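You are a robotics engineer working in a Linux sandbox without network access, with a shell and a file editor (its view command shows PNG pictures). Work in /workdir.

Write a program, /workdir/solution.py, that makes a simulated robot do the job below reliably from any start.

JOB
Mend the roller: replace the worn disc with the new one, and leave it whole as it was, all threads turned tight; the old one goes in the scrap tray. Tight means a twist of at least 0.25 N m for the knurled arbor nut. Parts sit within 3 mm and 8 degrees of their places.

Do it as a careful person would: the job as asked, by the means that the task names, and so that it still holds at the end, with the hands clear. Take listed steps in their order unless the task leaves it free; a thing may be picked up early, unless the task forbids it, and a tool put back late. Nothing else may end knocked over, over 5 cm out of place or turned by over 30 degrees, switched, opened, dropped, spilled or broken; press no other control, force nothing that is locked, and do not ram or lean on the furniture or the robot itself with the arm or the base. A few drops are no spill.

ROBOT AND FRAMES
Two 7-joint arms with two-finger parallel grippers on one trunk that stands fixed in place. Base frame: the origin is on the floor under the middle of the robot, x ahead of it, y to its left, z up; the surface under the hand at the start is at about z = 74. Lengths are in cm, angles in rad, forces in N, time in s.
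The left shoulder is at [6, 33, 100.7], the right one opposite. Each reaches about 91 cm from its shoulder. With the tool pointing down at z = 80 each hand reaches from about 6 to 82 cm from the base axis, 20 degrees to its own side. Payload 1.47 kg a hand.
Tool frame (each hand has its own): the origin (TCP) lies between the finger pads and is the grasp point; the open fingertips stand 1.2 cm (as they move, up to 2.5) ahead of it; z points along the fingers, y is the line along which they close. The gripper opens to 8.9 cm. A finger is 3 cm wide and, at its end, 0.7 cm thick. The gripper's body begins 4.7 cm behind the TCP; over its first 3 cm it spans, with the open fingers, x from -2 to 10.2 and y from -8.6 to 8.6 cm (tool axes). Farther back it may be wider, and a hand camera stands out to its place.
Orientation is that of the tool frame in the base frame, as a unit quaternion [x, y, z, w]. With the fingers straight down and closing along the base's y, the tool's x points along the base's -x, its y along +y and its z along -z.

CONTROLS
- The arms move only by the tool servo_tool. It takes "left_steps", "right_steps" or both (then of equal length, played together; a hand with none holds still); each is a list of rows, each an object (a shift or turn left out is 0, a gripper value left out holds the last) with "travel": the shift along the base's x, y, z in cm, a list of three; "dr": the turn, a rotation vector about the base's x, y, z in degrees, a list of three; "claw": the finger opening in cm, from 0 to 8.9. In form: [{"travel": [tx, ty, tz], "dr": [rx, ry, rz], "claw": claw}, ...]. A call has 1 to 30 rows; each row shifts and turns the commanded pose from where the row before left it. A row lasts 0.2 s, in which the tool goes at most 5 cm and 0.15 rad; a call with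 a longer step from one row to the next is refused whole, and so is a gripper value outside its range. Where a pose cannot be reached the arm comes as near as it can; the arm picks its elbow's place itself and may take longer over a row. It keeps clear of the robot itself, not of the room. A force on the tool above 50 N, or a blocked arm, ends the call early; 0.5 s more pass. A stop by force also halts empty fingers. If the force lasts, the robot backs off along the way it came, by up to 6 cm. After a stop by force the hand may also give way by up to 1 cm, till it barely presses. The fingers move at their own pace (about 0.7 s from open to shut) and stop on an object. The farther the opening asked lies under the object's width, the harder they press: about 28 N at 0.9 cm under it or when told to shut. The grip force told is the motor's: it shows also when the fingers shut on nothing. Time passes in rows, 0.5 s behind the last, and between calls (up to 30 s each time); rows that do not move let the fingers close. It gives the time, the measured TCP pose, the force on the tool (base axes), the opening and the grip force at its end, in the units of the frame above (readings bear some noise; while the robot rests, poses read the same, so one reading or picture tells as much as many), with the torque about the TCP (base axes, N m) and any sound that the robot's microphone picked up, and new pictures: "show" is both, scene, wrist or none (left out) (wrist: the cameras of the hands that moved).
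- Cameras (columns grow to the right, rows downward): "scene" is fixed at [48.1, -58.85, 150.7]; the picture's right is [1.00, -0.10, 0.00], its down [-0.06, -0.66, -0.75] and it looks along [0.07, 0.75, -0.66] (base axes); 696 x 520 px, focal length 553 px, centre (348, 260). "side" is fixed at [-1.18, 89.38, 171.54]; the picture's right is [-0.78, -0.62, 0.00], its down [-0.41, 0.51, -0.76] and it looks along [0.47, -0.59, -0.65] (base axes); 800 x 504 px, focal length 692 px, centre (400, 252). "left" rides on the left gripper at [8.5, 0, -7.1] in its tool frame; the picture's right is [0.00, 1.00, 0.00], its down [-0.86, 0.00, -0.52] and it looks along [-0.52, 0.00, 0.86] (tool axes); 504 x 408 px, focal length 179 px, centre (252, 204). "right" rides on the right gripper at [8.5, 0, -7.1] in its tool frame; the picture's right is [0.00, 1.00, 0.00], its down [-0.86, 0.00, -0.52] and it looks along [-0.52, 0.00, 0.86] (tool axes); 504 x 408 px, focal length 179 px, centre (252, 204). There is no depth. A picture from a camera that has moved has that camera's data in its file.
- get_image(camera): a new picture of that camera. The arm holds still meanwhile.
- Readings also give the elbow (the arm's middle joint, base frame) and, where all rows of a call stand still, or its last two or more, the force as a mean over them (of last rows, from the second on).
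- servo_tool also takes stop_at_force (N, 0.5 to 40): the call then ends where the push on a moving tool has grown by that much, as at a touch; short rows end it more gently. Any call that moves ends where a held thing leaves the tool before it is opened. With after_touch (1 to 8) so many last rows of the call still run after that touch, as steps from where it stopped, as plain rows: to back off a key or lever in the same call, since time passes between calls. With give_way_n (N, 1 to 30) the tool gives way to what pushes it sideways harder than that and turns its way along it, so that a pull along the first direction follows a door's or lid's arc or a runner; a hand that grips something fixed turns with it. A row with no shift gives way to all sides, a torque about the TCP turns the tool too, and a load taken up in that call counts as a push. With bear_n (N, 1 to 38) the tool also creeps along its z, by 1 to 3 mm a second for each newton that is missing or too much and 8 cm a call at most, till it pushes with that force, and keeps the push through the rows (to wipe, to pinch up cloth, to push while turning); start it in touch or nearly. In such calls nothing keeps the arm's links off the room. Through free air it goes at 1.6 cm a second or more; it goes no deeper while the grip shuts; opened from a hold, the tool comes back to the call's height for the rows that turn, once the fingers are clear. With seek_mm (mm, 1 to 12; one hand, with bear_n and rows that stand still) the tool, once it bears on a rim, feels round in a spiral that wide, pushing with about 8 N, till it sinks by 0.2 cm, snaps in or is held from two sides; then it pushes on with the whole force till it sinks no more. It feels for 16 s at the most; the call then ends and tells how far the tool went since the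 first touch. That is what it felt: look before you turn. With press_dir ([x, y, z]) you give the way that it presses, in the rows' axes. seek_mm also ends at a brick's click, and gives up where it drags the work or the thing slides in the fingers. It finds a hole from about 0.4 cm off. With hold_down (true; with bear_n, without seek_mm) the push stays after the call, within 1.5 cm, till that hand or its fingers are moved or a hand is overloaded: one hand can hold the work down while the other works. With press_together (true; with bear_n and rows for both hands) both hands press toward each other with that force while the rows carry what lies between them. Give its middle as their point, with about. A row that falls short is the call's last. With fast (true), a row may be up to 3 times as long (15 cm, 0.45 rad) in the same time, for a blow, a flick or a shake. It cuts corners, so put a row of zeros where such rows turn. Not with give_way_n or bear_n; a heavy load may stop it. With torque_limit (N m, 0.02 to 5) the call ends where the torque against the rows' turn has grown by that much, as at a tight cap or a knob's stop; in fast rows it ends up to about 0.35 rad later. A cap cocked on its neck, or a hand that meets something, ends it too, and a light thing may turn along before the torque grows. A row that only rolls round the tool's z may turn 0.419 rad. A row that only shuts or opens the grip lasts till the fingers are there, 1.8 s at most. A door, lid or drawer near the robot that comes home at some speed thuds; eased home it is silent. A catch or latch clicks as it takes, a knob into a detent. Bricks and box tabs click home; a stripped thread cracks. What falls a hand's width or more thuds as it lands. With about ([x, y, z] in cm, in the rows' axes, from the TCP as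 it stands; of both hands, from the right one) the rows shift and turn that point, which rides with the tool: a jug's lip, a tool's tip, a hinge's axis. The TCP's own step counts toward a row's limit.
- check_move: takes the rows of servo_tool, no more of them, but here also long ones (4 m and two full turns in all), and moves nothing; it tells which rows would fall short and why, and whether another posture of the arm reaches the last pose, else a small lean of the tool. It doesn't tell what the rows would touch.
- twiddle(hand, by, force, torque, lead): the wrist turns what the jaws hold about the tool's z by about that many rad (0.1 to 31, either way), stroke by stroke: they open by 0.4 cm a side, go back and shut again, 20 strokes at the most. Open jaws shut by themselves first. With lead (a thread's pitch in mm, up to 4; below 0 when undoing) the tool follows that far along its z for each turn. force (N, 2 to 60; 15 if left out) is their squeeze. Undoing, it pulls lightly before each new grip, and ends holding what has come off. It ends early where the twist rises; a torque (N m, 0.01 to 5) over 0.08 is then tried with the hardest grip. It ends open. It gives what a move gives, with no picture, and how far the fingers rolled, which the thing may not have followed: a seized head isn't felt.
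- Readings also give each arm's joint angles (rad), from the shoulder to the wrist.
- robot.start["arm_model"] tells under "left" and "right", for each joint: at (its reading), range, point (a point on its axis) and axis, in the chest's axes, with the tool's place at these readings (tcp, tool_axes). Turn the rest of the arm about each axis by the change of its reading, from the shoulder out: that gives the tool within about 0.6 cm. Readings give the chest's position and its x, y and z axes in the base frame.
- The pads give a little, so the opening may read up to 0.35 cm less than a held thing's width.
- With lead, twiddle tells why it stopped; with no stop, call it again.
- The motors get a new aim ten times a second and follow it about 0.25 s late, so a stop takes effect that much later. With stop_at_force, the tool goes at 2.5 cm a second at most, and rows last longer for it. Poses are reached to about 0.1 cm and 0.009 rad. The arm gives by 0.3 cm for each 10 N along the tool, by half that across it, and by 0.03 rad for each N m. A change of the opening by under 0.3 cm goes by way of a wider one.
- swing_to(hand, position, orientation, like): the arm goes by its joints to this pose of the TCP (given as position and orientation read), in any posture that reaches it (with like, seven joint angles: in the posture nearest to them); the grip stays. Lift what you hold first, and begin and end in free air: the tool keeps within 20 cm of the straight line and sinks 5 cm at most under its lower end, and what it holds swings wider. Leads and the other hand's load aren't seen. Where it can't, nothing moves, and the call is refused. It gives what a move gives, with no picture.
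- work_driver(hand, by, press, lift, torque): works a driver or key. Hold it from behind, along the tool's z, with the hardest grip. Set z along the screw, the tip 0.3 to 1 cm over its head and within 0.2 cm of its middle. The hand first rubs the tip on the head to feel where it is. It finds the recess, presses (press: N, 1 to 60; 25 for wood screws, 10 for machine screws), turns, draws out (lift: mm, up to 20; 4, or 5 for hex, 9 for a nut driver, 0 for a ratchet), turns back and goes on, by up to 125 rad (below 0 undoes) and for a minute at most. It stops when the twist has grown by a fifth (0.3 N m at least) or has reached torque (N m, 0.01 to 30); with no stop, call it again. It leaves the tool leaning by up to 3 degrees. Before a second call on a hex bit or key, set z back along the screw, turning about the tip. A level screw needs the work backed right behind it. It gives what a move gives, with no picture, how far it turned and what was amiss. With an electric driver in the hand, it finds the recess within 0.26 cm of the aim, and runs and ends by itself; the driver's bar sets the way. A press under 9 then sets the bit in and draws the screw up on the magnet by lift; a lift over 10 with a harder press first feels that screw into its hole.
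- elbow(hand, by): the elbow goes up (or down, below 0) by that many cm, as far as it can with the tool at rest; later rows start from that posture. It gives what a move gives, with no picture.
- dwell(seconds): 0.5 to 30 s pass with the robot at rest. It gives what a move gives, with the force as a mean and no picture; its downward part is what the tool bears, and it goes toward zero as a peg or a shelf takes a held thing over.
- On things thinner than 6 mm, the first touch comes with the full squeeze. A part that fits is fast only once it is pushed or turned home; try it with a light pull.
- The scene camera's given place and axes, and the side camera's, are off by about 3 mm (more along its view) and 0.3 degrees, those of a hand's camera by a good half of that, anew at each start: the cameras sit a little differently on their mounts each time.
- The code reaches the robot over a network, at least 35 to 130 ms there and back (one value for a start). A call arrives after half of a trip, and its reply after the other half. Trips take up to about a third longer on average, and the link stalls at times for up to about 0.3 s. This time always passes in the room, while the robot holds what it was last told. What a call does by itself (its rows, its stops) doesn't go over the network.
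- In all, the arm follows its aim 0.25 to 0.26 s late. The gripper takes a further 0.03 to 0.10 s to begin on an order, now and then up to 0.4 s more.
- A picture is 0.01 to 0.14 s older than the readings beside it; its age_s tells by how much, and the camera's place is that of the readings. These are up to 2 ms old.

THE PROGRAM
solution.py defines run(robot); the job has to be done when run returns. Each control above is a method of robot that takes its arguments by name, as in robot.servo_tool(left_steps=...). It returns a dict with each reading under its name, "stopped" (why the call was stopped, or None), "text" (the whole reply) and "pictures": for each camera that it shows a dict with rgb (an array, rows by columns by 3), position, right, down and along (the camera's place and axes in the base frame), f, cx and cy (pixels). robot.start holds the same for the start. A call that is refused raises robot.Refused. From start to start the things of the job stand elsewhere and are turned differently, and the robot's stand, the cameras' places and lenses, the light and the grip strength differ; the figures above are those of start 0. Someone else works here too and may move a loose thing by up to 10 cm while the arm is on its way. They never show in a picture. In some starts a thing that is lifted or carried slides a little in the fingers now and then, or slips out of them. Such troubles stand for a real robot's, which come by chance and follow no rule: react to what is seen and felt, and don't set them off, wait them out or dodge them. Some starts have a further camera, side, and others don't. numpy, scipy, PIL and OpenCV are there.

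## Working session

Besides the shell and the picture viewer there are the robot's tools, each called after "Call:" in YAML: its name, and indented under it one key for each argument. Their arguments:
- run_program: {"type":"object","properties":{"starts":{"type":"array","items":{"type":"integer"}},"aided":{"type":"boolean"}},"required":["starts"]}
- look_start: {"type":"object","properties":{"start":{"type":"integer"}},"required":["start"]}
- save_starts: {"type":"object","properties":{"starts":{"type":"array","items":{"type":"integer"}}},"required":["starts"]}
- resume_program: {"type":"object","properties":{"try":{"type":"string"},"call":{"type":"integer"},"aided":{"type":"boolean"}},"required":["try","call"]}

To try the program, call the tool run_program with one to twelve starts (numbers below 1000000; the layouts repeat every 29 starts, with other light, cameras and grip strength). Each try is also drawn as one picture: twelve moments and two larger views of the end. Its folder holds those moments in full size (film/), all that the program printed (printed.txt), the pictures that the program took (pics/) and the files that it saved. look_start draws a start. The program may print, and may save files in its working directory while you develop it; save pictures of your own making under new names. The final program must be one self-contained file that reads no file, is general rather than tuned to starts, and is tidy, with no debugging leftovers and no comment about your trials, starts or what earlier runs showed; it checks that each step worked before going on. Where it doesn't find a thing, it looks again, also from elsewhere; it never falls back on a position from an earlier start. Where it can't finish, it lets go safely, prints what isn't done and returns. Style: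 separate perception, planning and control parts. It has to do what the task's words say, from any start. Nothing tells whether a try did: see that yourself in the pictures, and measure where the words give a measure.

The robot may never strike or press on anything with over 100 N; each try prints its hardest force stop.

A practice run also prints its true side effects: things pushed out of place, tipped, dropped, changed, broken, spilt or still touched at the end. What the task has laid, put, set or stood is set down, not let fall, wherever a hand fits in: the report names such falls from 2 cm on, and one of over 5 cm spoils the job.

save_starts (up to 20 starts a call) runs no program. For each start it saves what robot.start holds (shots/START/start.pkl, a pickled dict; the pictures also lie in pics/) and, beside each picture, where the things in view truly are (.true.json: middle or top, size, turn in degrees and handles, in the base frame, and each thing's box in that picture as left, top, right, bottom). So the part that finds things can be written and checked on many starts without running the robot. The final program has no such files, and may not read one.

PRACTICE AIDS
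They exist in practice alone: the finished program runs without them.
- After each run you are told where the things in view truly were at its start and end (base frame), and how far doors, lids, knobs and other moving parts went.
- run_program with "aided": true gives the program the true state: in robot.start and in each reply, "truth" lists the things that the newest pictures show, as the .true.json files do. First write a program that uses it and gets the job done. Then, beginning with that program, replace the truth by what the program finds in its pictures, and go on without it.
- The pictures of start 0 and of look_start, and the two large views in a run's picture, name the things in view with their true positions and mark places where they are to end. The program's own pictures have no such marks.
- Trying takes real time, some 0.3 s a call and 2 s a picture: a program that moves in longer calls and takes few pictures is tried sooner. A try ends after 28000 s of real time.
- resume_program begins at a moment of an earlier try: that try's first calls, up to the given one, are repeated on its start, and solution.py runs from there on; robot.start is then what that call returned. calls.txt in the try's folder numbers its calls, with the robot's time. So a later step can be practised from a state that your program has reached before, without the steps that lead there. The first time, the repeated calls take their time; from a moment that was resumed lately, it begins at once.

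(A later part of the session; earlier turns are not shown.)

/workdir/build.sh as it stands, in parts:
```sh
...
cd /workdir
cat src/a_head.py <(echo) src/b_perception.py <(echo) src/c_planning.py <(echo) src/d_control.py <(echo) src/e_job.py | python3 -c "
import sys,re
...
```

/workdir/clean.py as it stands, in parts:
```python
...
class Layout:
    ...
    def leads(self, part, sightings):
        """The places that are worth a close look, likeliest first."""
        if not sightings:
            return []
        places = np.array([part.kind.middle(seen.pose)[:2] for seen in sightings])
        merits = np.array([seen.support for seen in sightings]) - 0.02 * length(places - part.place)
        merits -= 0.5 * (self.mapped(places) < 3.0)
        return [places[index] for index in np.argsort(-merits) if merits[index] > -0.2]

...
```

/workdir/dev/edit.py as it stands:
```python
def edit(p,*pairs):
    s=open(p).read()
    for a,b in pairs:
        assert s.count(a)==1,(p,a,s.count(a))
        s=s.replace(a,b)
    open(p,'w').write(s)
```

```bash
cd /workdir && cat src/b_perception.py
```

```text
# ------------------------------------------------------------------------------ perception

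@dataclass
class View:
    """A picture with its camera's pose. For a hand's camera, the last three tell what hides things."""
    picture: dict
    camera: Pose
    balance: np.ndarray
    tool: Pose = None
    gap: float = 0.0
    load_radius: float = 0.0

    @property
    def origin(self):
        return self.camera.p

    @cached_property
    def image(self):
        return cv2.GaussianBlur(np.asarray(self.picture["rgb"], np.float32), (0, 0), 0.5)

    @cached_property
    def colours(self):
        """Brightness, log(red / green) and log(blue / green), all as against the bench."""
        rgb = (cv2.GaussianBlur(self.image, (0, 0), 0.8) + 8) / self.balance
        red, green, blue = np.moveaxis(np.log(rgb), 2, 0)
        return np.dstack([rgb.mean(axis=2), red - green, blue - green]).astype(np.float32)

    @cached_property
    def edges(self):
        return edge_field(self.image)

    def project(self, points):
        local = (points - self.origin) @ self.camera.R
        centre = np.array([self.picture["cx"], self.picture["cy"]]) - 0.5
        return centre + self.picture["f"] * local[..., :2] / np.maximum(local[..., 2:], 1e-3)

    def sees(self, points):
        """Whether the points lie in the picture and are not behind the hand."""
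        pixels = self.project(points)
        rows, columns = self.image.shape[:2]
        seen = np.all((pixels > 2) & (pixels < [columns - 3, rows - 3]), axis=-1)
        if self.tool is None:
            return seen
        to_tool = self.tool.inverse()
        eye = to_tool.apply(self.origin)
        rays = to_tool.apply(points) - eye
        seen &= pixels[..., 1] < 0.8 * rows
        seen &= length(eye[:2] + rays[..., :2] * (2.7 - eye[2]) / np.maximum(rays[..., 2:], 1e-6)) >= self.load_radius
        for x in (1.6, 0.8, 0.0, -0.8, -1.6):
            way = (x - eye[0]) / np.minimum(rays[..., 0], -1e-6)
            side, ahead = np.abs(eye[1] + way * rays[..., 1]) - self.gap / 2, eye[2] + way * rays[..., 2]
            width = np.interp(ahead, [-5.0, -2.0, 0.0, 2.5], [6.0, 3.5, 1.6, 1.0])
            seen &= ~((way < 1) & (ahead < finger_reach(self.gap) + 0.1) & (side > -0.08) & (side < width))
        return seen

    def colour_at(self, points):
        return sample(self.colours, self.project(points))


def camera_pose(picture):
    axes = np.column_stack([picture["right"], picture["down"], picture["along"]])
    return Pose(Rotation.from_matrix(axes).as_matrix(), np.array(picture["position"], float))


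def sample(image, pixels):
    grid = pixels.reshape(len(pixels), -1, 2).astype(np.float32)
    values = cv2.remap(image, grid, None, cv2.INTER_LINEAR, borderMode=cv2.BORDER_REPLICATE)
    return values.reshape(pixels.shape[:-1] + image.shape[2:])


def edge_field(image):
    """Each pixel's edge direction as a doubled angle, of length 1 for a clear edge and 0 for none."""
    scale = 1 / np.sqrt(cv2.GaussianBlur(image.mean(axis=2), (0, 0), 1.5) + 10)[..., None]
    dx, dy = (cv2.Scharr(image, cv2.CV_32F, *order) / 32 * scale for order in ((1, 0), (0, 1)))
    xx, yy, xy = (cv2.GaussianBlur((a * b).sum(axis=2), (0, 0), 0.6) for a, b in ((dx, dx), (dy, dy), (dx, dy)))
    return np.dstack([xx - yy, 2 * xy]) / (xx + yy + 0.4)[..., None]


def doubled(normals):
    x, y = normals[..., 0], normals[..., 1]
    return np.stack([x * x - y * y, 2 * x * y], axis=-1)


def is_red(colour):
    return (colour[..., 1] > 0.55) & (colour[..., 2] > -0.45)


def is_blue(colour):
    return colour[..., 2] - colour[..., 1] > 0.5


def is_brass(colour):
    warmth = colour[..., 1] - colour[..., 2]
    return (warmth > 0.33) & (colour[..., 2] < -0.2) & (colour[..., 1] < 0.5)


def is_bench(colour):
    return (np.abs(colour[..., 1:]).max(axis=-1) < 0.14) & (colour[..., 0] > 0.6) & (colour[..., 0] < 1.6)


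class BenchMap:
    """A grid on the bench, on which the colours of several views are laid together."""
    CELL = 0.5

    def __init__(self, z):
        self.z = z
        self.corner = np.array([15.0, -75.0])
        cells = np.stack(np.meshgrid(np.arange(170), np.arange(300), indexing="ij"), axis=-1)
        self.xy = self.corner + cells * self.CELL

    def points(self, height):
        return np.dstack([self.xy, np.full(self.xy.shape[:2], self.z + height)])

    def marks(self, view, test, height):
        points = self.points(height)
        return test(view.colour_at(points)) & view.sees(points)

    def footprint(self, views, test, heights):
        """Votes for a prism of this colour: for it where all its heights match, against where bench shows."""
        votes = np.zeros(self.xy.shape[:2], np.float32)
        for view in views:
            votes += np.all([self.marks(view, test, height) for height in heights], axis=0)
            votes -= np.any([self.marks(view, is_bench, height) for height in heights], axis=0)
        return votes

    def mean_over(self, votes, shape, reach):
        """The mean of the votes over a shape laid round each cell."""
        steps = np.arange(-reach, reach + 0.1, self.CELL)
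        kernel = shape(*np.meshgrid(steps, steps, indexing="ij")).astype(np.float32)
        return cv2.filter2D(votes, -1, kernel / kernel.sum())

    def ring_mean(self, votes, inner, outer):
        return self.mean_over(votes, lambda x, y: (np.hypot(x, y) >= inner) & (np.hypot(x, y) <= outer), np.ceil(outer))

    def best(self, score):
        index = np.unravel_index(np.argmax(score), score.shape)
        return self.xy[index], score[index]

    def value(self, grid, xy):
        cells = np.moveaxis((xy - self.corner) / self.CELL, -1, 0)
        return ndimage.map_coordinates(grid, cells, order=1, mode="nearest")

    def test(self, marked):
        """A function that tells of places whether they lie on marked cells."""
        return lambda xy: self.value(marked.astype(np.float32), xy) > 0.5


def bench_colour(picture):
    """The bench's colour in a picture of the whole work place."""
    view = View(picture, camera_pose(picture), np.ones(3))
    points = BenchMap(BENCH_Z).points(0.0)[40:120:2, 70:230:2]
    rgb = sample(view.image, view.project(points))[view.sees(points)]
    grey = rgb[(np.ptp(rgb, axis=1) < 0.3 * rgb.max(axis=1)) & (rgb.mean(axis=1) > 40) & (rgb.mean(axis=1) < 150)]
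    return (np.median(grey, axis=0) if len(grey) > 20 else np.full(3, 80.0)) + 8


def find_roller(grid, views):
    """The place of the brass stack that stands on a blue plate, or None."""
    stack = grid.ring_mean(grid.footprint(views, is_brass, (5.5, 8.5, 14.0)), 0.0, 4.0)
    blue = sum(grid.marks(view, is_blue, 1.0).astype(np.float32) for view in views)
    plate = grid.ring_mean(blue, 4.0, 6.0)
    xy, score = grid.best(np.minimum(stack, 2 * plate) + 0.3 * (stack + plate))
    return xy if score > 0.6 else None


def find_plate(grid, views, centre):
    """The pose of the top of the roller's square plate, by the directions in which its corners show."""
    offsets = (grid.xy - centre) @ [1, 1j]
    corners = (np.abs(offsets) > 0.52 * PLATE_SIDE) & (np.abs(offsets) < 0.71 * PLATE_SIDE)
    votes = grid.footprint(views, is_blue, (0.2, PLATE_HEIGHT - 0.2))
    return Pose.level([*centre, grid.z + PLATE_HEIGHT], np.angle(-np.sum((votes * offsets ** 4)[corners])) / 4)


def find_spare(grid, views, roller):
    """The place of the brass disc that lies on the bench, or None."""
    votes = grid.footprint(views, is_brass, (1.0,))
    score = np.minimum(grid.ring_mean(votes, 2.5, 4.5), -grid.ring_mean(votes, 5.5, 7.0))
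    xy, score = grid.best(np.where(length(grid.xy - roller) > 10, score, -9))
    return xy if score > 0.45 else None


def find_tray(grid, views):
    """The pose of the red square tray's floor, or None."""
    votes = grid.footprint(views, is_red, (0.3, TRAY_HEIGHT - 0.3))
    found = []
    for turn in np.arange(0, np.pi / 2, 0.07):
        def size(x, y, c=np.cos(turn), s=np.sin(turn)):
            return 2 * np.maximum(np.abs(c * x + s * y), np.abs(c * y - s * x))
        inside = grid.mean_over(votes, lambda x, y: size(x, y) <= TRAY_SIDE, 14)
        around = grid.mean_over(votes, lambda x, y: np.abs(size(x, y) - TRAY_SIDE - 1.5) < 1.5, 14)
        found.append(grid.best(np.where(inside > 0.25, inside - 0.4 * around, -9)) + (turn,))
    xy, score, turn = max(found, key=lambda entry: entry[1])
    return Pose.level([*xy, grid.z + TRAY_FLOOR], turn) if score > 0.3 else None


def open_bench(grid, views, things):
    """For each cell, how far it lies inside the bench that is seen to be bare but for the given (xy, radius)."""
    clear = np.any([grid.marks(view, is_bench, 0.0) for view in views if view.tool is not None], axis=0)
    clear |= sum(grid.marks(view, is_bench, 0.0).astype(int) for view in views) >= 2
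    for xy, radius in things:
        clear |= length(grid.xy - xy) < radius
    clear = ndimage.binary_opening(clear, iterations=3)
    patches, _ = ndimage.label(~ndimage.binary_opening(~clear, iterations=2))
    clear = np.pad(patches == np.bincount(patches[patches > 0]).argmax(), 1)
    return (ndimage.distance_transform_edt(clear) - ndimage.distance_transform_edt(~clear))[1:-1, 1:-1] * grid.CELL


RIM, BORE, OTHER = range(3)


def ring_edge(radius, z):
    """Points on a ring, the directions that lead from the part over that edge, and those along it."""
    outward = circle(1.0, 48)
    return radius * outward + z * UP, outward, np.cross(UP, outward)


def bore_edge(kind, z):
    if not kind.hexagonal:
        outward = circle(1.0, 24)
        return kind.bore * outward + z * UP, -outward, np.cross(UP, outward)
    outward = np.repeat(circle(1.0, 6) @ spin(SIXTH / 2 * UP).T, 6, axis=0)
    along = np.cross(UP, outward)
    return BORE_APOTHEM * outward + np.tile(np.linspace(-0.38, 0.38, 6), 6)[:, None] * along + z * UP, -outward, along


def wall_edges(radius, top, bottom, eye):
    """The two lines in which a cylinder's wall turns away from the eye."""
    levels = np.arange(bottom + 0.2, top - 0.1, 0.25)
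    angles = np.arctan2(eye[1], eye[0]) + np.arccos(radius / length(eye[:2])) * np.array([1, -1])
    outward = np.repeat([toward(angle) for angle in angles], len(levels), axis=0)
    return radius * outward + np.tile(levels, 2)[:, None] * UP, outward, np.tile(UP, (len(outward), 1))


@cache
def fixed_edges(kind, above):
    """The rings and the bore as they show from above or from below, each with its group."""
    way = 1 if above else -1
    edges = []
    for index, (radius, *levels) in enumerate(kind.cylinders[::way]):
        near, far = levels[::way]
        group = OTHER if index else RIM
        if radius > kind.radius:
            edges.append((group, ring_edge(CLAMP_RADIUS, near)))
        else:
            edges += [(group, ring_edge(radius - CHAMFER, near)), (OTHER, ring_edge(radius, far + way * CHAMFER))]
    return edges + [(BORE, bore_edge(kind, 0.0 if above else -kind.height))]


def hidden(kind, points, eye):
    """Whether the part itself lies between these points and the eye."""
    rays = eye - points
    climb = np.where(np.abs(rays[:, 2]) < 1e-6, 1e-6, rays[:, 2])
    nearest = -np.sum(points[:, :2] * rays[:, :2], axis=1) / np.maximum(length(rays[:, :2]) ** 2, 1e-9)
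    covered = np.zeros(len(points), bool)
    for radius, top, bottom in kind.cylinders:
        enter, leave = np.sort([(top - 0.01 - points[:, 2]) / climb, (bottom + 0.01 - points[:, 2]) / climb], axis=0)
        passing = points + rays * np.clip(nearest, np.maximum(enter, 0.0), np.maximum(leave, 0.0))[:, None]
        covered |= (leave > 0) & (length(passing[:, :2]) < radius - 0.01)
    return covered


def outline(kind, pose, origin):
    """The edges that show from `origin`: points, directions outward and along, and groups."""
    eye = pose.inverse().apply(origin)
    edges = fixed_edges(kind, bool(eye[2] > -kind.height / 2))
    edges = edges + [(OTHER, wall_edges(radius, top, bottom, eye)) for radius, top, bottom in kind.cylinders
                     if radius <= kind.radius < length(eye[:2])]
    points, outward, along = (np.vstack([edge[i] for _, edge in edges]) for i in range(3))
    groups = np.concatenate([np.full(len(edge[0]), group) for group, edge in edges])
    shown = ~hidden(kind, points, eye)
    return pose.apply(points[shown]), outward[shown] @ pose.R.T, along[shown] @ pose.R.T, groups[shown]


def pictured_outline(view, kind, pose):
    """The edges that the picture can show: points, their pixels, the normals there, and groups."""
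    edges = outline(kind, pose, view.origin)
    seen = view.sees(edges[0])
    points, outward, along, groups = (array[seen] for array in edges)
    pixels = view.project(points)
    normals = unit(view.project(points + 0.01 * along) - pixels)[:, ::-1] * [1, -1]
    inverted = np.sum(normals * (view.project(points + 0.01 * outward) - pixels), axis=1) < 0
    return points, pixels, np.where(inverted[:, None], -normals, normals), groups


def one_per_cell(places, cell):
    """The indices of places thinned out so that edges which fall together count once."""
    return np.unique(np.round(places / cell) @ [1.0, 1e4], return_index=True)[1]


def nearest_edges(view, pixels, normals, reach):
    """The offset along each normal to the best edge within reach (in pixels), and its weight."""
    step = 0.25
    offsets = np.arange(-reach - 3 * step, reach + 3.5 * step, step)
    line = pixels[:, None] + offsets[None, :, None] * normals[:, None]
    across = (normals[:, ::-1] * [1, -1])[:, None]
    profile = sum(sample(view.image, line + shift * across) for shift in (-1.0, 0.0, 1.0)) / 3
    slope = ndimage.gaussian_filter1d(profile, 0.45 / step, axis=1, order=1, mode="nearest") / step
    contrast = length(slope) / np.sqrt(profile.mean(axis=(1, 2)) + 10)[:, None]
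    before, middle, after = contrast[:, 2:-4], contrast[:, 3:-3], contrast[:, 4:-2]
    clarity = middle ** 2 / (middle ** 2 + 0.6)
    merit = (middle >= before) * (middle > after) * np.sqrt(middle) * np.exp(-(offsets[3:-3] / reach) ** 2)
    best = np.arange(len(pixels)), merit.argmax(axis=1)
    bend = np.minimum(before[best] - 2 * middle[best] + after[best], -1e-9)
    refined = offsets[3:-3][best[1]] + step * np.clip((before[best] - after[best]) / (2 * bend), -1, 1)
    return refined, clarity[best] * (merit[best] > 0)


@dataclass(frozen=True)
class Sighting:
    pose: Pose
    support: float      # how well the pictures' edges bear the pose out


def edge_equations(view, kind, pose, reach):
    """How far the outline is from the picture's edges, and how a shift, a turn and a swelling change that."""
    points, pixels, normals, groups = pictured_outline(view, kind, pose)
    if len(points) < 20:
        return np.zeros((0, 7)), np.zeros(0), np.zeros(0)
    offsets, weights = nearest_edges(view, pixels, normals, reach)
    slopes = np.column_stack([np.sum((view.project(points + 0.01 * axis) - pixels) * normals, axis=1) / 0.01
                              for axis in np.eye(3)])
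    jacobian = np.column_stack([slopes, np.cross(points - pose.p, slopes), groups != OTHER])
    return jacobian, offsets, weights * np.array([1.0, 1.5, 0.4])[groups]


def fit_part(views, kind, start, height_sd, tilt_sd, reaches=(3.0, 2.5, 2.0, 1.5, 1.25, 1.25)):
    """Moves the part's outline from `start` onto the pictures' edges; the sd's hold it to the start's plane.

    Gives a pose for each view: they differ by as much as a camera's place may be off.
    """
    pose, shifts = start, np.zeros((len(views), 3))
    slack = 0.15 if len(views) > 1 else 0.001
    firmness = 0.25 / np.array([3.0, 3.0, height_sd, tilt_sd, tilt_sd, 1.0, 0.15] + [slack] * shifts.size)
    for reach in reaches:
        blocks, offsets, weights = zip(*(edge_equations(view, kind, pose.shifted(shift), reach)
                                         for view, shift in zip(views, shifts)))
        jacobian = np.hstack([np.vstack(blocks), linalg.block_diag(*(block[:, :3] for block in blocks))])
        offsets, weights = np.concatenate(offsets), np.concatenate(weights)
        drift = np.concatenate([pose.p - start.p, spin_vector(pose.R @ start.R.T), [0.0], shifts.ravel()])
        step = np.zeros(len(drift))
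        for _ in range(4):
            trust = 0.3 * weights / (1 + ((offsets - jacobian @ step) / (0.3 * reach)) ** 2)
            step = np.linalg.solve(jacobian.T @ (trust[:, None] * jacobian) + np.diag(firmness ** 2),
                                   jacobian.T @ (trust * offsets) - firmness ** 2 * drift)
        pose, shifts = Pose(spin(step[3:6]) @ pose.R, pose.p + step[:3]), shifts + step[7:].reshape(-1, 3)
    return [pose.shifted(shift) for shift in shifts]


def edge_matches(view, pixels, normals):
    """How well the picture has an edge of that direction at each of these pixels."""
    return np.sum(sample(view.edges, pixels) * doubled(normals), axis=1) if len(pixels) else np.zeros(0)


def fit_face(view, kind, start, height_sd, tilt_sd):
    """Fits a part whose top face is turned to the camera, and rates it mainly by that face's rim and bore."""
    pose, = fit_part([view], kind, start, height_sd, tilt_sd)
    _, pixels, normals, groups = pictured_outline(view, kind, pose)
    matches = edge_matches(view, pixels, normals)
    rim, bore, other = (matches[groups == group].sum() / max(np.sum(groups == group), least)
                        for group, least in ((RIM, 28), (BORE, 14), (OTHER, 8)))
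    return Sighting(pose, 0.3 * (rim + bore) + 0.25 * min(rim, bore) + 0.15 * other)


def evidence(matches):
    """Grows with each edge that is where it should be, and shrinks with each that is missing."""
    return (np.maximum(matches, -0.1) - 0.27).sum(axis=0) / 12.0


def stands_alone(view, kind, pose):
    """Whether the picture has no clear edge close round the part."""
    ring = kind.middle(pose) + circle(kind.extent + 1.3, 96) @ view.camera.R.T
    return length(sample(view.edges, view.project(ring)))[view.sees(ring)].max(initial=0.0) < 0.55


def outline_evidence(view, kind, pose, alone):
    """The evidence for an outline; amid other edges its best direction is left out, as any line could give that."""
    _, pixels, normals, _ = pictured_outline(view, kind, pose)
    kept = one_per_cell(pixels, max(1.5, 0.25 * view.picture["f"] / length(pose.p - view.origin)))
    matches = edge_matches(view, pixels[kept], normals[kept])
    aligned = circle(1.0, 12)[:, :2] @ doubled(normals[kept]).T > 0.77
    return evidence(matches) + (0.7 if alone else -max(evidence(matches[these]) for these in aligned))


def ring_colours(view, pose, radius, z):
    points = pose.apply(circle(radius, 36, z))
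    return view.colour_at(points)[view.sees(points)]


def share(marks):
    return marks.mean() if len(marks) else 0.0


def has_red_hub(view, pose):
    hub = np.vstack([ring_colours(view, pose, 1.55, 0.0), ring_colours(view, pose, 2.25, -1.0)])
    return share(hub[:, 1] > 0.3) > 0.35


def has_colour(view, kind, pose):
    """Whether the part, and what lies round it, have the colours of its kind."""
    near = 0.0 if pose.inverse().apply(view.origin)[2] > 0 else -kind.steps[0][1]
    body, brush = ring_colours(view, pose, kind.radius - 0.45, near), ring_colours(view, pose, 3.4, -1.3)
    blueness = body[:, 2] - body[:, 1]
    if kind is SPACER:
        return share(blueness > 0.05) > 0.3
    if kind is WORN:
        return has_red_hub(view, pose) and share(is_red(brush)) < 0.5
    if share(blueness > 0.25) > 0.3 or share(body[:, 1] > 0.3) > 0.3:
        return False
    return share(is_brass(brush)) > 0.35 if kind is DISC else share(is_brass(body)) < 0.3


def outline_peaks(view, kind, plane, attitudes, reach, count, allowed):
    """Likely poses, best first: `attitudes` are poses in the plane's frame, slid up to `reach` along it."""
    cell = np.clip(length(plane.p - view.origin) / view.picture["f"], 0.07 if reach < 4 else 0.11, 0.16)
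    margin, tile = int(5.0 / cell), int(min(2 * reach, 7.0) / cell) + 1
    tiles = int(np.ceil(2 * reach / cell / tile))
    steps = (np.arange(tiles * tile + 2 * margin) - margin - tiles * tile // 2) * cell
    flat = np.dstack([*np.meshgrid(steps, steps), np.zeros((len(steps), len(steps)))])
    points = plane.apply(flat)
    seen = view.sees(points)
    edges = edge_field(sample(view.image, view.project(points))) * seen[..., None]
    busy = cv2.blur(length(edges), (int(5.0 / cell),) * 2) > 0.05
    wanted = seen & busy & (length(flat) <= reach)
    wanted[wanted] = allowed(points[wanted][:, :2])
    windows = [np.lib.stride_tricks.sliding_window_view(edges[..., i].copy(), (tile, tile)) for i in range(2)]
    eye = plane.inverse().apply(view.origin)

    def response(attitude, row, column):
        middle = flat[row + tile // 2, column + tile // 2]
        edge, _, along, _ = outline(kind, attitude.shifted(middle), eye)
        cast, ahead = ((eye + (q - eye) * eye[2] / (eye[2] - q[:, 2:]))[:, :2] for q in (edge, edge + 0.01 * along))
        kept = one_per_cell(cast, 0.2)
        columns, rows = np.round((cast[kept] - middle[:2]) / cell).astype(int).clip(-margin, margin).T
        directions = -doubled(unit(ahead - cast)[kept]).astype(np.float32)
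        return evidence(sum(windows[i][row + rows, column + columns] * directions[:, i, None, None] for i in range(2)))

    score, which = np.full(wanted.shape, -3.0, np.float32), np.zeros(wanted.shape, int)
    for row, column in product(range(margin, margin + tiles * tile, tile), repeat=2):
        area = np.s_[row:row + tile, column:column + tile]
        if wanted[area].any():
            scores = np.array([response(attitude, row, column) for attitude in attitudes])
            score[area], which[area] = np.where(wanted[area], scores.max(axis=0), -3.0), scores.argmax(axis=0)
    score = cv2.GaussianBlur(score, (0, 0), 0.7)
    spacing = int((0.5 if reach < 4 else 2.5) / cell) | 1
    peaks = np.argwhere((score == ndimage.maximum_filter(score, spacing)) & (score > -1.0) & wanted)
    peaks = sorted(map(tuple, peaks), key=lambda peak: -score[peak])[:count]
    return [plane @ attitudes[which[peak]].shifted(flat[peak]) for peak in peaks]


def anywhere(places):
    return True


def bore_turns(kind):
    return [Pose.level(np.zeros(3), turn) for turn in np.arange(6 if kind.hexagonal else 1) * SIXTH / 6]


def find_part(view, kind, plane, reach, height_sd=0.003, tilt_sd=0.005, coloured=True, allowed=anywhere):
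    """The best sighting of such a part with its top face about in the given plane, or None."""
    starts = outline_peaks(view, kind, plane, bore_turns(kind), reach, 4 if reach < 4 else 12, allowed)
    found = [fit_face(view, kind, start, height_sd, tilt_sd) for start in starts]
    found = [seen for seen in found if seen.support > 0.42 and (not coloured or has_colour(view, kind, seen.pose))]
    return max(found, key=lambda seen: seen.support, default=None)


@cache
def lying_poses(kind):
    """Ways in which a part may lie or lean on a floor that is 1 cm under the origin."""
    leans = [(0, 1), (27, 6), (58, 10), (90, 12)] + [(122, 10), (153, 6), (180, 1)] * (not kind.reversible)
    return [kind.stood(spin(np.radians(lean) * axis), -UP) for lean, count in leans for axis in circle(1.0, count)]


def fit_fallen(views, first, kind, start):
    """Fits a part of any attitude to the view in which it was spotted, and then to all the views."""
    height_sd = 1.5 if len(views) > 1 else 0.15
    pose, = fit_part([first], replace(kind, hexagonal=False), start, height_sd, 0.3, (3.0, 2.5, 2.0))
    pose = max((pose @ turn for turn in bore_turns(kind)), key=lambda pose: outline_evidence(first, kind, pose, True))
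    poses = fit_part(views, kind, pose, height_sd, 0.3, (5.0, 3.5, 2.5, 2.0, 1.5, 1.25))
    coloured, alone = (np.mean([test(view, kind, pose) for view, pose in zip(views, poses)]) > 0.5
                       for test in (has_colour, stands_alone))
    support = np.mean([outline_evidence(view, kind, pose, alone) for view, pose in zip(views, poses)])
    return Sighting(Pose(poses[0].R, np.mean([pose.p for pose in poses], axis=0)), support if coloured else -9.0)


def find_fallen(views, kind, spot, reach, allowed=anywhere):
    """Sightings, best first, of such a part in any attitude up to `reach` from this spot on the bench."""
    plain, plane = replace(kind, hexagonal=False), Pose.level(spot + UP)
    found = []
    for view in views:
        starts = outline_peaks(view, plain, plane, lying_poses(kind), reach, 4 if reach < 4 else 8, allowed)
        starts += [kind.overturned(start) for start in starts if not kind.reversible]
        found += [fit_fallen(views, view, kind, start) for start in starts]
    return sorted(found, key=lambda seen: -seen.support)


def spot_fallen(grid, view, kind, possible, nooks):
    """Sightings from afar of such a part on the possible cells, both on the bare bench and next to things."""
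    bare = grid.ring_mean(grid.marks(view, is_bench, 0.0).astype(np.float32), kind.extent + 1.0, kind.extent + 2.5)
    under = np.append(view.origin[:2], grid.z)
    return [seen for cells in (bare > 0.8, (bare <= 0.8) & ((bare > 0.45) | nooks))
            for seen in find_fallen([view], kind, under, 35.0, grid.test(cells & possible))]


def calibrate(views, top):
    """The camera's pose in the tool frame and the nut's place, from views round and beside it; or None."""
    told = views[0].tool.inverse() @ views[0].camera

    def eye(values):
        return told @ Pose(spin(values[3:6]), values[:3])

    def nut(values):
        return np.append(values[6:], top[2])

    def corrected(view, values):
        return replace(view, camera=view.tool @ eye(values))

    def misfit(values):
        errors = [corrected(view, values).project(nut(values)) - pixel for view, pixel in sights]
        return np.concatenate([*errors, 0.3 * values[:6] / [0.2, 0.2, 0.3, 0.004, 0.004, 0.004]])

    values = np.concatenate([np.zeros(6), top[:2]])
    for reach, height_sd in ((1.8, 0.4), (0.5, 0.15), (0.5, 0.1)):
        found = [(view, find_part(corrected(view, values), NUT, Pose.level(nut(values)), reach, height_sd))
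                 for view in views]
        sights = [(view, corrected(view, values).project(seen.pose.p)) for view, seen in found if seen]
        if len(sights) < len(views) - 1:
            return None
        values = optimize.least_squares(misfit, values, loss="soft_l1", f_scale=0.7).x
    return (eye(values), nut(values)) if np.median(np.abs(misfit(values)[:-6])) < 1.0 else None


def find_held(view, kind, grip):
    """The held part's pose in the tool frame, given where it sat before; or None if it is not seen."""
    before = view.tool @ grip
    free = find_part(view, kind, before, 1.5, height_sd=0.4, tilt_sd=0.1, coloured=False)
    if free is None:
        return None
    firm = fit_face(view, kind, before, 0.003, 0.003)
    lean = length(np.cross(free.pose.R[:, 2], before.R[:, 2]))
    unmoved = length(firm.pose.p - before.p) < 0.08 and lean < 0.04 and firm.support > free.support - 0.08
    seen = Pose(firm.pose.R, (firm.pose.p + before.p) / 2) if unmoved else free.pose
    return view.tool.inverse() @ seen
```

```bash
cd /workdir && cat dev/edit.py && python3 - <<'E'
import sys; sys.path.insert(0,'dev')
from edit import edit
edit('src/c_planning.py',("if merits[index] > -0.2]","if merits[index] > -0.6]"))
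E
./build.sh && python3 dev/lint.py; cat clean.py dev/tail.py exp/inject.py > solution.py; cat dev/sum.py
```

```text
def edit(p,*pairs):
    s=open(p).read()
    for a,b in pairs:
        assert s.count(a)==1,(p,a,s.count(a))
        s=s.replace(a,b)
    open(p,'w').write(s)
1921 solution.py
unused globals ['run']
unused members []
unknown members ['CELL']
import sys,glob,re
for d in sorted(glob.glob('runs/%s_start*'%sys.argv[1]),key=lambda d:int(d.split('start')[1])):
    if len(sys.argv)>2 and d.split('start')[1] not in sys.argv[2:]: continue
    print('==',d)
    for i,l in enumerate(open(d+'/log.txt')):
        l=l.rstrip().replace('np.float64','')
        if re.search(r'## |PRINT|^     (found|grip|seen)|EXC|Traceback|Error|real s',l): print(i+1,l[:200])
```

Call:
run_program:
  starts: [0,2,3,4,5,7,9,14,16,17]
  aided: true

```text
start 0: the program ran to its end; ended at 1273 s after 440 calls; force stops 0; side effects: br worn was dropped, not set down; picture: runs/023_start0/film.png
truly, at the start (base frame, cm): disc middle [61.5, 13.0, 79.3], turned -90.0 degrees; disc middle [61.5, 13.0, 82.5], turned -90.0 degrees; disc middle [50.7, 36.3, 75.1], turned 177.0 degrees; disc middle [61.5, 13.0, 88.9], turned -90.0 degrees; roller flange middle [61.5, 13.0, 90.5], turned -90.0 degrees; knurled arbor nut middle [61.5, 13.0, 92.0], turned -90.0 degrees; worn disc middle [61.5, 13.0, 85.7], turned -90.0 degrees; scrap top [57.7, -12.0, 74.4], turned -86.0 degrees; scrap tray middle [57.7, -12.0, 75.7], turned -86.0 degrees
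truly, at the end (base frame, cm): disc middle [61.5, 13.0, 79.3], turned -90.0 degrees; disc middle [61.5, 13.0, 82.5], turned -90.0 degrees; spacer middle [61.5, 13.0, 84.1], turned -90.0 degrees; disc middle [50.7, 36.3, 75.1], turned 177.0 degrees; spacer middle [60.7, 29.0, 74.5], turned -74.0 degrees; disc middle [48.1, 22.6, 75.1], turned -60.0 degrees; roller flange middle [48.6, 3.4, 74.5], turned -141.0 degrees; knurled arbor nut middle [45.6, 13.0, 75.0], turned 128.0 degrees; worn disc middle [63.9, -1.0, 75.1], turned 142.0 degrees; scrap top [57.8, -15.8, 74.4], turned -92.0 degrees
Trying again: the nut was dropped on purpose.
Trying again: the worn disc was dropped on purpose.
Trying again: the left hand met something on its way.
Trying again: the worn disc slipped out of the fingers.
Trying again: the left hand met something on its way.
Trying again: the left hand met something on its way.
Trying again: the worn disc slipped out of the fingers.
Trying again: the left hand met something on its way.
Trying again: the left hand met something on its way.
Trying again: the worn disc slipped out of the fingers.
Trying again: the left hand met something on its way.
Stopped: the step 'scrap' failed again and again. Not done: the worn disc is not in the tray; the new disc is not fitted; the roller is not whole and tight.

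start 2: the program ran to its end; ended at 933 s after 233 calls; force stops 0; side effects: br nut on the floor; picture: runs/023_start2/film.png
truly, at the start (base frame, cm): disc middle [61.5, 13.0, 79.3], turned -90.0 degrees; disc middle [61.5, 13.0, 82.5], turned -90.0 degrees; disc middle [62.3, 31.9, 75.1], turned -65.0 degrees; disc middle [61.5, 13.0, 88.9], turned -90.0 degrees; roller flange middle [61.5, 13.0, 90.5], turned -90.0 degrees; knurled arbor nut middle [61.5, 13.0, 92.0], turned -90.0 degrees; worn disc middle [61.5, 13.0, 85.7], turned -90.0 degrees; scrap top [61.5, -5.3, 74.4], turned -85.0 degrees; scrap tray middle [61.5, -5.3, 75.7], turned -85.0 degrees
truly, at the end (base frame, cm): disc middle [61.5, 13.0, 79.3], turned -90.0 degrees; disc middle [61.5, 13.0, 82.5], turned -90.0 degrees; disc middle [62.3, 31.9, 75.1], turned -65.0 degrees; disc middle [61.5, 13.0, 88.9], turned -90.0 degrees; roller flange middle [61.5, 13.0, 90.5], turned -90.0 degrees; knurled arbor nut middle [1.2, 43.2, 1.0], turned -51.0 degrees; worn disc middle [61.5, 13.0, 85.7], turned -90.0 degrees; scrap top [61.5, -5.3, 74.4], turned -85.0 degrees
Trying again: the nut was dropped on purpose.
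Stopped: the nut is nowhere to be seen. Not done: the worn disc is not in the tray; the new disc is not fitted; the roller is not whole and tight.

start 3: the program ran to its end; ended at 1287 s after 476 calls; force stops 0; side effects: none; picture: runs/023_start3/film.png
truly, at the start (base frame, cm): disc middle [51.5, -27.0, 79.3], turned -90.0 degrees; disc middle [51.5, -27.0, 82.5], turned -90.0 degrees; disc middle [57.4, -7.4, 75.1], turned -25.0 degrees; disc middle [51.5, -27.0, 88.9], turned -90.0 degrees; roller flange middle [51.5, -27.0, 90.5], turned -90.0 degrees; knurled arbor nut middle [51.5, -27.0, 92.0], turned -90.0 degrees; worn disc middle [51.5, -27.0, 85.7], turned -90.0 degrees; scrap top [66.9, -44.5, 74.4], turned -90.0 degrees
truly, at the end (base frame, cm): disc middle [51.5, -27.0, 79.3], turned -90.0 degrees; disc middle [51.5, -27.0, 82.5], turned -90.0 degrees; disc middle [51.5, -27.0, 85.7], turned 149.0 degrees; spacer middle [51.5, -27.0, 87.3], turned -91.0 degrees; disc middle [51.5, -27.0, 88.9], turned 150.0 degrees; roller flange middle [51.5, -27.0, 90.5], turned -90.0 degrees; knurled arbor nut middle [51.5, -27.0, 92.0], turned 165.0 degrees; worn disc middle [67.6, -44.5, 75.5], turned -96.0 degrees; scrap top [66.9, -44.5, 74.4], turned -90.0 degrees
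Trying again: the nut was dropped on purpose.
Trying again: the flange was dropped on purpose.
Trying again: the disc was dropped on purpose.
Trying again: the disc was dropped on purpose.
Trying again: the disc was dropped on purpose.
The roller is mended and tight, and the worn disc is in the tray.

start 4: the program ran to its end; ended at 3954 s after 1166 calls; force stops 0; side effects: none; picture: runs/023_start4/film.png
truly, at the start (base frame, cm): disc middle [51.5, 23.0, 79.3], turned -90.0 degrees; disc middle [51.5, 23.0, 82.5], turned -90.0 degrees; disc middle [47.4, 41.9, 75.1], turned 147.0 degrees; disc middle [51.5, 23.0, 88.9], turned -90.0 degrees; roller flange middle [51.5, 23.0, 90.5], turned -90.0 degrees; knurled arbor nut middle [51.5, 23.0, 92.0], turned -90.0 degrees; worn disc middle [51.5, 23.0, 85.7], turned -90.0 degrees; scrap top [46.0, 0.2, 74.4], turned -116.0 degrees; scrap tray middle [46.0, 0.2, 75.7], turned -116.0 degrees
truly, at the end (base frame, cm): disc middle [51.5, 23.0, 79.3], turned -90.0 degrees; disc middle [51.5, 23.0, 82.5], turned -90.0 degrees; disc middle [47.4, 41.9, 75.1], turned 147.0 degrees; spacer middle [51.5, 23.0, 87.3], turned -90.0 degrees; disc middle [46.0, 19.1, 78.4], turned -46.0 degrees; roller flange middle [35.5, 32.5, 74.5], turned -79.0 degrees; knurled arbor nut middle [35.6, 20.5, 75.0], turned -107.0 degrees; worn disc middle [51.5, 23.0, 85.7], turned -90.0 degrees; scrap top [46.0, 0.2, 74.4], turned -116.0 degrees
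Trying again: the disc was dropped on purpose.
Trying again: no hand gets at the disc.
Trying again: no hand gets at the disc.
Trying again: the fingers did not close on the disc.
Trying again: the fingers did not close on the disc.
Trying again: the fingers did not close on the disc.
Trying again: the fingers did not close on the disc.
Trying again: the fingers did not close on the disc.
Stopped: the disc is nowhere to be seen. Not done: the worn disc is not in the tray; the new disc is not fitted; the roller is not whole and tight.

start 5: the program ran to its end; ended at 1261 s after 394 calls; force stops 0; side effects: none; picture: runs/023_start5/film.png
truly, at the start (base frame, cm): disc middle [61.5, 13.0, 79.3], turned -90.0 degrees; disc middle [61.5, 13.0, 82.5], turned -90.0 degrees; disc middle [41.8, 27.0, 75.1], turned -106.0 degrees; disc middle [61.5, 13.0, 88.9], turned -90.0 degrees; roller flange middle [61.5, 13.0, 90.5], turned -90.0 degrees; knurled arbor nut middle [61.5, 13.0, 92.0], turned -90.0 degrees; worn disc middle [61.5, 13.0, 85.7], turned -90.0 degrees; scrap top [62.5, -12.0, 74.4], turned -62.0 degrees
truly, at the end (base frame, cm): disc middle [61.5, 13.0, 79.3], turned -90.0 degrees; disc middle [61.5, 13.0, 82.5], turned -89.0 degrees; spacer middle [61.5, 13.0, 84.1], turned -89.0 degrees; disc middle [54.2, 14.4, 78.9], turned -108.0 degrees; spacer middle [60.7, 39.5, 74.5], turned -64.0 degrees; disc middle [50.1, 1.0, 75.1], turned -107.0 degrees; roller flange middle [45.5, 10.9, 74.5], turned -111.0 degrees; knurled arbor nut middle [56.1, 28.4, 75.0], turned 109.0 degrees; worn disc middle [61.7, -11.3, 75.5], turned -97.0 degrees; scrap top [62.5, -12.0, 74.4], turned -62.0 degrees
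Trying again: the nut was dropped on purpose.
Trying again: the disc is not where it was.
Trying again: the disc was dropped on purpose.
Stopped: the disc is nowhere to be seen. Not done: the new disc is not fitted; the roller is not whole and tight.

start 7: the program ran to its end; ended at 692 s after 247 calls; force stops 0; side effects: br worn was dropped, not set down; br nut was dropped, not set down; br disc was dropped, not set down; picture: runs/023_start7/film.png
truly, at the start (base frame, cm): disc middle [56.5, 8.0, 79.3], turned -90.0 degrees; disc middle [56.5, 8.0, 82.5], turned -90.0 degrees; disc middle [58.4, 25.6, 75.1], turned 153.0 degrees; disc middle [56.5, 8.0, 88.9], turned -90.0 degrees; roller flange middle [56.5, 8.0, 90.5], turned -90.0 degrees; knurled arbor nut middle [56.5, 8.0, 92.0], turned -90.0 degrees; worn disc middle [56.5, 8.0, 85.7], turned -90.0 degrees; scrap top [73.3, -10.0, 74.4], turned -98.0 degrees
truly, at the end (base frame, cm): disc middle [56.5, 8.0, 79.3], turned -90.0 degrees; disc middle [56.5, 8.0, 82.5], turned -90.0 degrees; spacer middle [56.5, 8.0, 84.1], turned -90.0 degrees; disc middle [58.4, 25.6, 75.1], turned 153.0 degrees; spacer middle [41.7, 19.0, 74.5], turned -61.0 degrees; disc middle [52.2, -5.8, 75.1], turned -107.0 degrees; roller flange middle [40.3, 6.1, 74.5], turned -103.0 degrees; knurled arbor nut middle [63.1, -5.1, 75.0], turned 73.0 degrees; worn disc middle [43.3, -1.2, 75.1], turned -111.0 degrees; scrap top [73.9, -10.1, 74.4], turned -98.0 degrees
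Trying again: the nut was dropped on purpose.
Trying again: the flange slipped out of the fingers.
Trying again: the disc was dropped on purpose.
Trying again: the worn disc was dropped on purpose.
Trying again: the worn disc was dropped on purpose.
Trying again: the left hand did not get to where it was sent.
Trying again: the left hand did not get to where it was sent.
Trying again: the left hand did not get to where it was sent.
Trying again: the left hand did not get to where it was sent.
Trying again: the left hand did not get to where it was sent.
Trying again: the left hand did not get to where it was sent.
Trying again: the left hand did not get to where it was sent.
Trying again: the left hand did not get to where it was sent.
Stopped: the step 'scrap' failed again and again. Not done: the worn disc is not in the tray; the new disc is not fitted; the roller is not whole and tight.

start 9: the program ran to its end; ended at 1140 s after 330 calls; force stops 0; side effects: br nut is still touched; picture: runs/023_start9/film.png
truly, at the start (base frame, cm): disc middle [51.5, -17.0, 79.3], turned -90.0 degrees; disc middle [51.5, -17.0, 82.5], turned -90.0 degrees; disc middle [42.3, -0.7, 75.1], turned -116.0 degrees; disc middle [51.5, -17.0, 88.9], turned -90.0 degrees; roller flange middle [51.5, -17.0, 90.5], turned -90.0 degrees; knurled arbor nut middle [51.5, -17.0, 92.0], turned -90.0 degrees; worn disc middle [51.5, -17.0, 85.7], turned -90.0 degrees; scrap top [42.1, -38.7, 74.4], turned -89.0 degrees; scrap tray middle [42.1, -38.7, 75.7], turned -89.0 degrees
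truly, at the end (base frame, cm): disc middle [51.5, -17.0, 79.3], turned -90.0 degrees; disc middle [51.5, -17.0, 82.5], turned -90.0 degrees; disc middle [42.3, -0.7, 75.1], turned -116.0 degrees; disc middle [51.5, -17.0, 88.9], turned -90.0 degrees; roller flange middle [51.5, -17.0, 90.5], turned -90.0 degrees; knurled arbor nut middle [12.3, -15.9, 75.0], turned 103.0 degrees; worn disc middle [51.5, -17.0, 85.7], turned -90.0 degrees; scrap top [42.1, -38.7, 74.4], turned -89.0 degrees; scrap tray middle [42.1, -38.7, 75.7], turned -89.0 degrees
Trying again: the nut was dropped on purpose.
Trying again: the nut was dropped on purpose.
Stopped: the nut is nowhere to be seen. Not done: the worn disc is not in the tray; the new disc is not fitted; the roller is not whole and tight.

start 14: the program ran to its end; ended at 1860 s after 655 calls; force stops 0; side effects: br nut was dropped, not set down; br disc was dropped, not set down; br disc was dropped, not set down; picture: runs/023_start14/film.png
truly, at the start (base frame, cm): disc middle [51.5, -27.0, 79.3], turned -90.0 degrees; disc middle [51.5, -27.0, 82.5], turned -90.0 degrees; disc middle [51.2, -1.8, 75.1], turned -178.0 degrees; disc middle [51.5, -27.0, 88.9], turned -90.0 degrees; roller flange middle [51.5, -27.0, 90.5], turned -90.0 degrees; knurled arbor nut middle [51.5, -27.0, 92.0], turned -90.0 degrees; worn disc middle [51.5, -27.0, 85.7], turned -90.0 degrees; scrap top [47.6, -47.6, 74.4], turned -110.0 degrees; scrap tray middle [47.6, -47.6, 75.7], turned -110.0 degrees
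truly, at the end (base frame, cm): disc middle [51.5, -27.0, 79.3], turned -90.0 degrees; disc middle [51.5, -27.0, 82.5], turned -90.0 degrees; disc middle [51.5, -27.0, 85.7], turned 29.0 degrees; disc middle [51.5, -27.0, 88.9], turned 90.0 degrees; roller flange middle [51.5, -27.0, 90.5], turned -90.0 degrees; knurled arbor nut middle [51.5, -27.0, 92.0], turned -42.0 degrees; worn disc middle [48.1, -49.0, 75.5], turned -119.0 degrees; scrap top [47.6, -48.7, 74.4], turned -107.0 degrees; scrap tray middle [47.6, -48.7, 75.7], turned -107.0 degrees
Trying again: the nut was dropped on purpose.
Trying again: the flange was dropped on purpose.
Trying again: the disc was dropped on purpose.
Trying again: the disc was dropped on purpose.
Trying again: the disc was dropped on purpose.
The roller is mended and tight, and the worn disc is in the tray.

start 16: the program ran to its end; ended at 1733 s after 625 calls; force stops 0; side effects: none; picture: runs/023_start16/film.png
truly, at the start (base frame, cm): disc middle [66.5, 8.0, 79.3], turned -90.0 degrees; disc middle [66.5, 8.0, 82.5], turned -90.0 degrees; disc middle [69.2, 25.9, 75.1], turned 38.0 degrees; disc middle [66.5, 8.0, 88.9], turned -90.0 degrees; roller flange middle [66.5, 8.0, 90.5], turned -90.0 degrees; knurled arbor nut middle [66.5, 8.0, 92.0], turned -90.0 degrees; worn disc middle [66.5, 8.0, 85.7], turned -90.0 degrees; scrap top [72.5, -15.8, 74.4], turned -126.0 degrees
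truly, at the end (base frame, cm): disc middle [66.5, 8.0, 79.3], turned -90.0 degrees; disc middle [66.5, 8.0, 82.5], turned -90.0 degrees; disc middle [66.5, 8.0, 85.7], turned -150.0 degrees; disc middle [66.5, 8.0, 88.9], turned -90.0 degrees; roller flange middle [66.5, 8.0, 90.5], turned 90.0 degrees; knurled arbor nut middle [66.5, 8.0, 91.9], turned -45.0 degrees; worn disc middle [73.0, -15.4, 75.5], turned -144.0 degrees; scrap top [72.5, -15.8, 74.4], turned -126.0 degrees
Trying again: the disc was dropped on purpose.
Trying again: the spacer was dropped on purpose.
Trying again: the flange was dropped on purpose.
The roller is mended and tight, and the worn disc is in the tray.

start 17: the program ran to its end; ended at 1368 s after 506 calls; force stops 0; side effects: br worn was dropped, not set down; br disc was dropped, not set down; br disc was dropped, not set down; picture: runs/023_start17/film.png
truly, at the start (base frame, cm): disc middle [51.5, 23.0, 79.3], turned -90.0 degrees; disc middle [51.5, 23.0, 82.5], turned -90.0 degrees; disc middle [61.4, 33.7, 75.1], turned -34.0 degrees; disc middle [51.5, 23.0, 88.9], turned -90.0 degrees; roller flange middle [51.5, 23.0, 90.5], turned -90.0 degrees; knurled arbor nut middle [51.5, 23.0, 92.0], turned -90.0 degrees; worn disc middle [51.5, 23.0, 85.7], turned -90.0 degrees; scrap top [61.5, 3.6, 74.4], turned -68.0 degrees
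truly, at the end (base frame, cm): disc middle [51.5, 23.0, 79.3], turned -90.0 degrees; disc middle [51.5, 23.0, 82.5], turned -90.0 degrees; disc middle [51.5, 23.1, 85.7], turned -150.0 degrees; disc middle [51.5, 23.0, 88.9], turned -90.0 degrees; roller flange middle [51.5, 23.0, 90.5], turned -90.0 degrees; knurled arbor nut middle [51.5, 23.0, 92.0], turned -131.0 degrees; worn disc middle [61.6, 3.4, 75.5], turned -75.0 degrees; scrap top [61.5, 3.6, 74.4], turned -68.0 degrees
Trying again: the disc was dropped on purpose.
Trying again: the worn disc was dropped on purpose.
Trying again: the worn disc slipped out of the fingers.
Trying again: the disc was dropped on purpose.
Trying again: the disc was dropped on purpose.
Trying again: the spacer was dropped on purpose.
The roller is mended and tight, and the worn disc is in the tray.
```

```bash
cd /workdir && python3 dev/sum.py 023 0 7 | cut -c1-230
```

```text
== runs/023_start0
88    ## DROP nut far 3.4 z 98 moving
89 PRINT Trying again: the nut was dropped on purpose.
119      seen [([49.83, 15.19, 74.69], 1, (3.01)), ([49.82, 15.2, 74.69], 1, (2.91)), ([49.82, 15.2, 74.69], 1, (2.89))]  TRUE [49.9, 15.2, 75.0] tilt 0
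120      found askew [49.83, 15.19, 74.96] 0  TRUE [49.9, 15.2, 75.0] tilt 0
132      grip [([-0.18, 0.0, 2.42], [34.0, 0.0])]
234    ## DROP worn disc far 7.2 z 99 moving
235 PRINT Trying again: the worn disc was dropped on purpose.
263      seen [([64.23, -0.07, 75.28], 180, (2.88)), ([64.23, -0.07, 75.28], 180, (2.88)), ([64.23, -0.07, 75.28], 180, (2.88))]  TRUE [64.3, -0.1, 75.1] tilt 180
264      found askew [64.23, -0.07, 75.06] 180  TRUE [64.3, -0.1, 75.1] tilt 180
274 PRINT Trying again: the left hand met something on its way.
303      seen [([64.26, -0.07, 75.29], 179, (2.91)), ([64.26, -0.07, 75.29], 179, (2.91)), ([64.26, -0.07, 75.29], 179, (2.91))]  TRUE [64.3, -0.1, 75.1] tilt 180
304      found askew [64.26, -0.07, 75.06] 180  TRUE [64.3, -0.1, 75.1] tilt 180
321 PRINT Trying again: the worn disc slipped out of the fingers.
349      seen [([64.53, -0.29, 75.31], 179, (2.87)), ([64.53, -0.29, 75.31], 179, (2.87)), ([64.53, -0.29, 75.31], 179, (2.87))]  TRUE [64.6, -0.3, 75.1] tilt 180
350      found askew [64.53, -0.29, 75.06] 180  TRUE [64.6, -0.3, 75.1] tilt 180
360 PRINT Trying again: the left hand met something on its way.
389      seen [([64.56, -0.29, 75.27], 179, (2.89)), ([64.56, -0.29, 75.27], 179, (2.88)), ([64.56, -0.29, 75.27], 179, (2.87))]  TRUE [64.6, -0.3, 75.1] tilt 180
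390      found askew [64.56, -0.29, 75.06] 180  TRUE [64.6, -0.3, 75.1] tilt 180
400 PRINT Trying again: the left hand met something on its way.
428      seen [([64.55, -0.29, 75.29], 180, (2.89)), ([64.55, -0.29, 75.29], 180, (2.89)), ([64.55, -0.29, 75.29], 180, (2.89))]  TRUE [64.6, -0.3, 75.1] tilt 180
429      found askew [64.55, -0.29, 75.06] 180  TRUE [64.6, -0.3, 75.1] tilt 180
446 PRINT Trying again: the worn disc slipped out of the fingers.
475      seen [([64.29, -0.65, 75.29], 180, (2.89)), ([64.29, -0.65, 75.29], 180, (2.89)), ([64.29, -0.65, 75.29], 180, (2.89))]  TRUE [64.3, -0.6, 75.1] tilt 180
476      found askew [64.29, -0.65, 75.06] 180  TRUE [64.3, -0.6, 75.1] tilt 180
486 PRINT Trying again: the left hand met something on its way.
515      seen [([64.29, -0.65, 75.29], 179, (2.89)), ([64.29, -0.65, 75.29], 179, (2.89)), ([64.29, -0.65, 75.29], 179, (2.89))]  TRUE [64.3, -0.6, 75.1] tilt 180
516      found askew [64.29, -0.65, 75.06] 180  TRUE [64.3, -0.6, 75.1] tilt 180
526 PRINT Trying again: the left hand met something on its way.
555      seen [([64.28, -0.67, 75.26], 179, (2.79)), ([64.28, -0.66, 75.26], 179, (2.79)), ([64.29, -0.66, 75.26], 179, (2.79))]  TRUE [64.3, -0.6, 75.1] tilt 180
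556      found askew [64.28, -0.67, 75.06] 180  TRUE [64.3, -0.6, 75.1] tilt 180
573 PRINT Trying again: the worn disc slipped out of the fingers.
602      seen [([63.9, -1.0, 75.29], 180, (2.86)), ([63.9, -1.0, 75.29], 180, (2.86)), ([63.9, -1.0, 75.29], 180, (2.86))]  TRUE [63.9, -1.0, 75.1] tilt 180
603      found askew [63.9, -1.0, 75.06] 180  TRUE [63.9, -1.0, 75.1] tilt 180
612 PRINT Trying again: the left hand met something on its way.
613 PRINT Stopped: the step 'scrap' failed again and again. Not done: the worn disc is not in the tray; the new disc is not fitted; the roller is not whole and tight.
617 real s 1972
== runs/023_start7
92    ## DROP nut far 13.8 z 94 tilt 31
94 PRINT Trying again: the nut was dropped on purpose.
124      seen [([62.34, 3.49, 78.02], 87, (-0.33)), ([62.03, 4.05, 68.59], 93, (-0.97)), ([62.0, 4.84, 69.14], 90, (-1.01))]  TRUE [63.1, -5.1, 75.0] tilt 0
147      seen [([63.11, -5.04, 74.92], 1, (2.79)), ([63.11, -5.05, 74.92], 1, (2.74)), ([63.11, -5.05, 74.93], 1, (2.73))]  TRUE [63.1, -5.1, 75.0] tilt 0
148      found on the bench [63.11, -5.04, 74.96] 0  TRUE [63.1, -5.1, 75.0] tilt 0
168 PRINT Trying again: the flange slipped out of the fingers.
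177      found on the arbor [56.48, 8.03, 90.44] 0  TRUE [56.5, 8.0, 90.5] tilt 0
221    ## DROP disc far 16.1 z 86 moving
222 PRINT Trying again: the disc was dropped on purpose.
249      seen [([52.23, -5.77, 75.06], 2, (3.1)), ([52.23, -5.79, 75.06], 1, (3.1)), ([52.22, -5.78, 75.06], 1, (3.07))]  TRUE [52.2, -5.8, 75.1] tilt 0
250      found on the bench [52.23, -5.77, 75.06] 0  TRUE [52.2, -5.8, 75.1] tilt 0
301    ## DROP worn disc far 10.2 z 97 tilt 37
303 PRINT Trying again: the worn disc was dropped on purpose.
331      seen [([46.85, 0.77, 75.76], 5, (4.12)), ([46.96, 0.75, 75.98], 9, (4.1)), ([46.96, 0.75, 75.98], 9, (4.09))]  TRUE [46.9, 0.8, 75.8] tilt 9
332      found askew [46.85, 0.77, 75.5] 5  TRUE [46.9, 0.8, 75.8] tilt 9
341      grip [([-1.67, 0.0, 2.72], [45.0, 0.0])]
347    ## DROP worn disc far 20.8 z 83 moving
348 PRINT Trying again: the worn disc was dropped on purpose.
354 PRINT Trying again: the left hand did not get to where it was sent.
359 PRINT Trying again: the left hand did not get to where it was sent.
364 PRINT Trying again: the left hand did not get to where it was sent.
369 PRINT Trying again: the left hand did not get to where it was sent.
374 PRINT Trying again: the left hand did not get to where it was sent.
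379 PRINT Trying again: the left hand did not get to where it was sent.
384 PRINT Trying again: the left hand did not get to where it was sent.
390 PRINT Trying again: the left hand did not get to where it was sent.
391 PRINT Stopped: the step 'scrap' failed again and again. Not done: the worn disc is not in the tray; the new disc is not fitted; the roller is not whole and tight.
394 real s 1056
```

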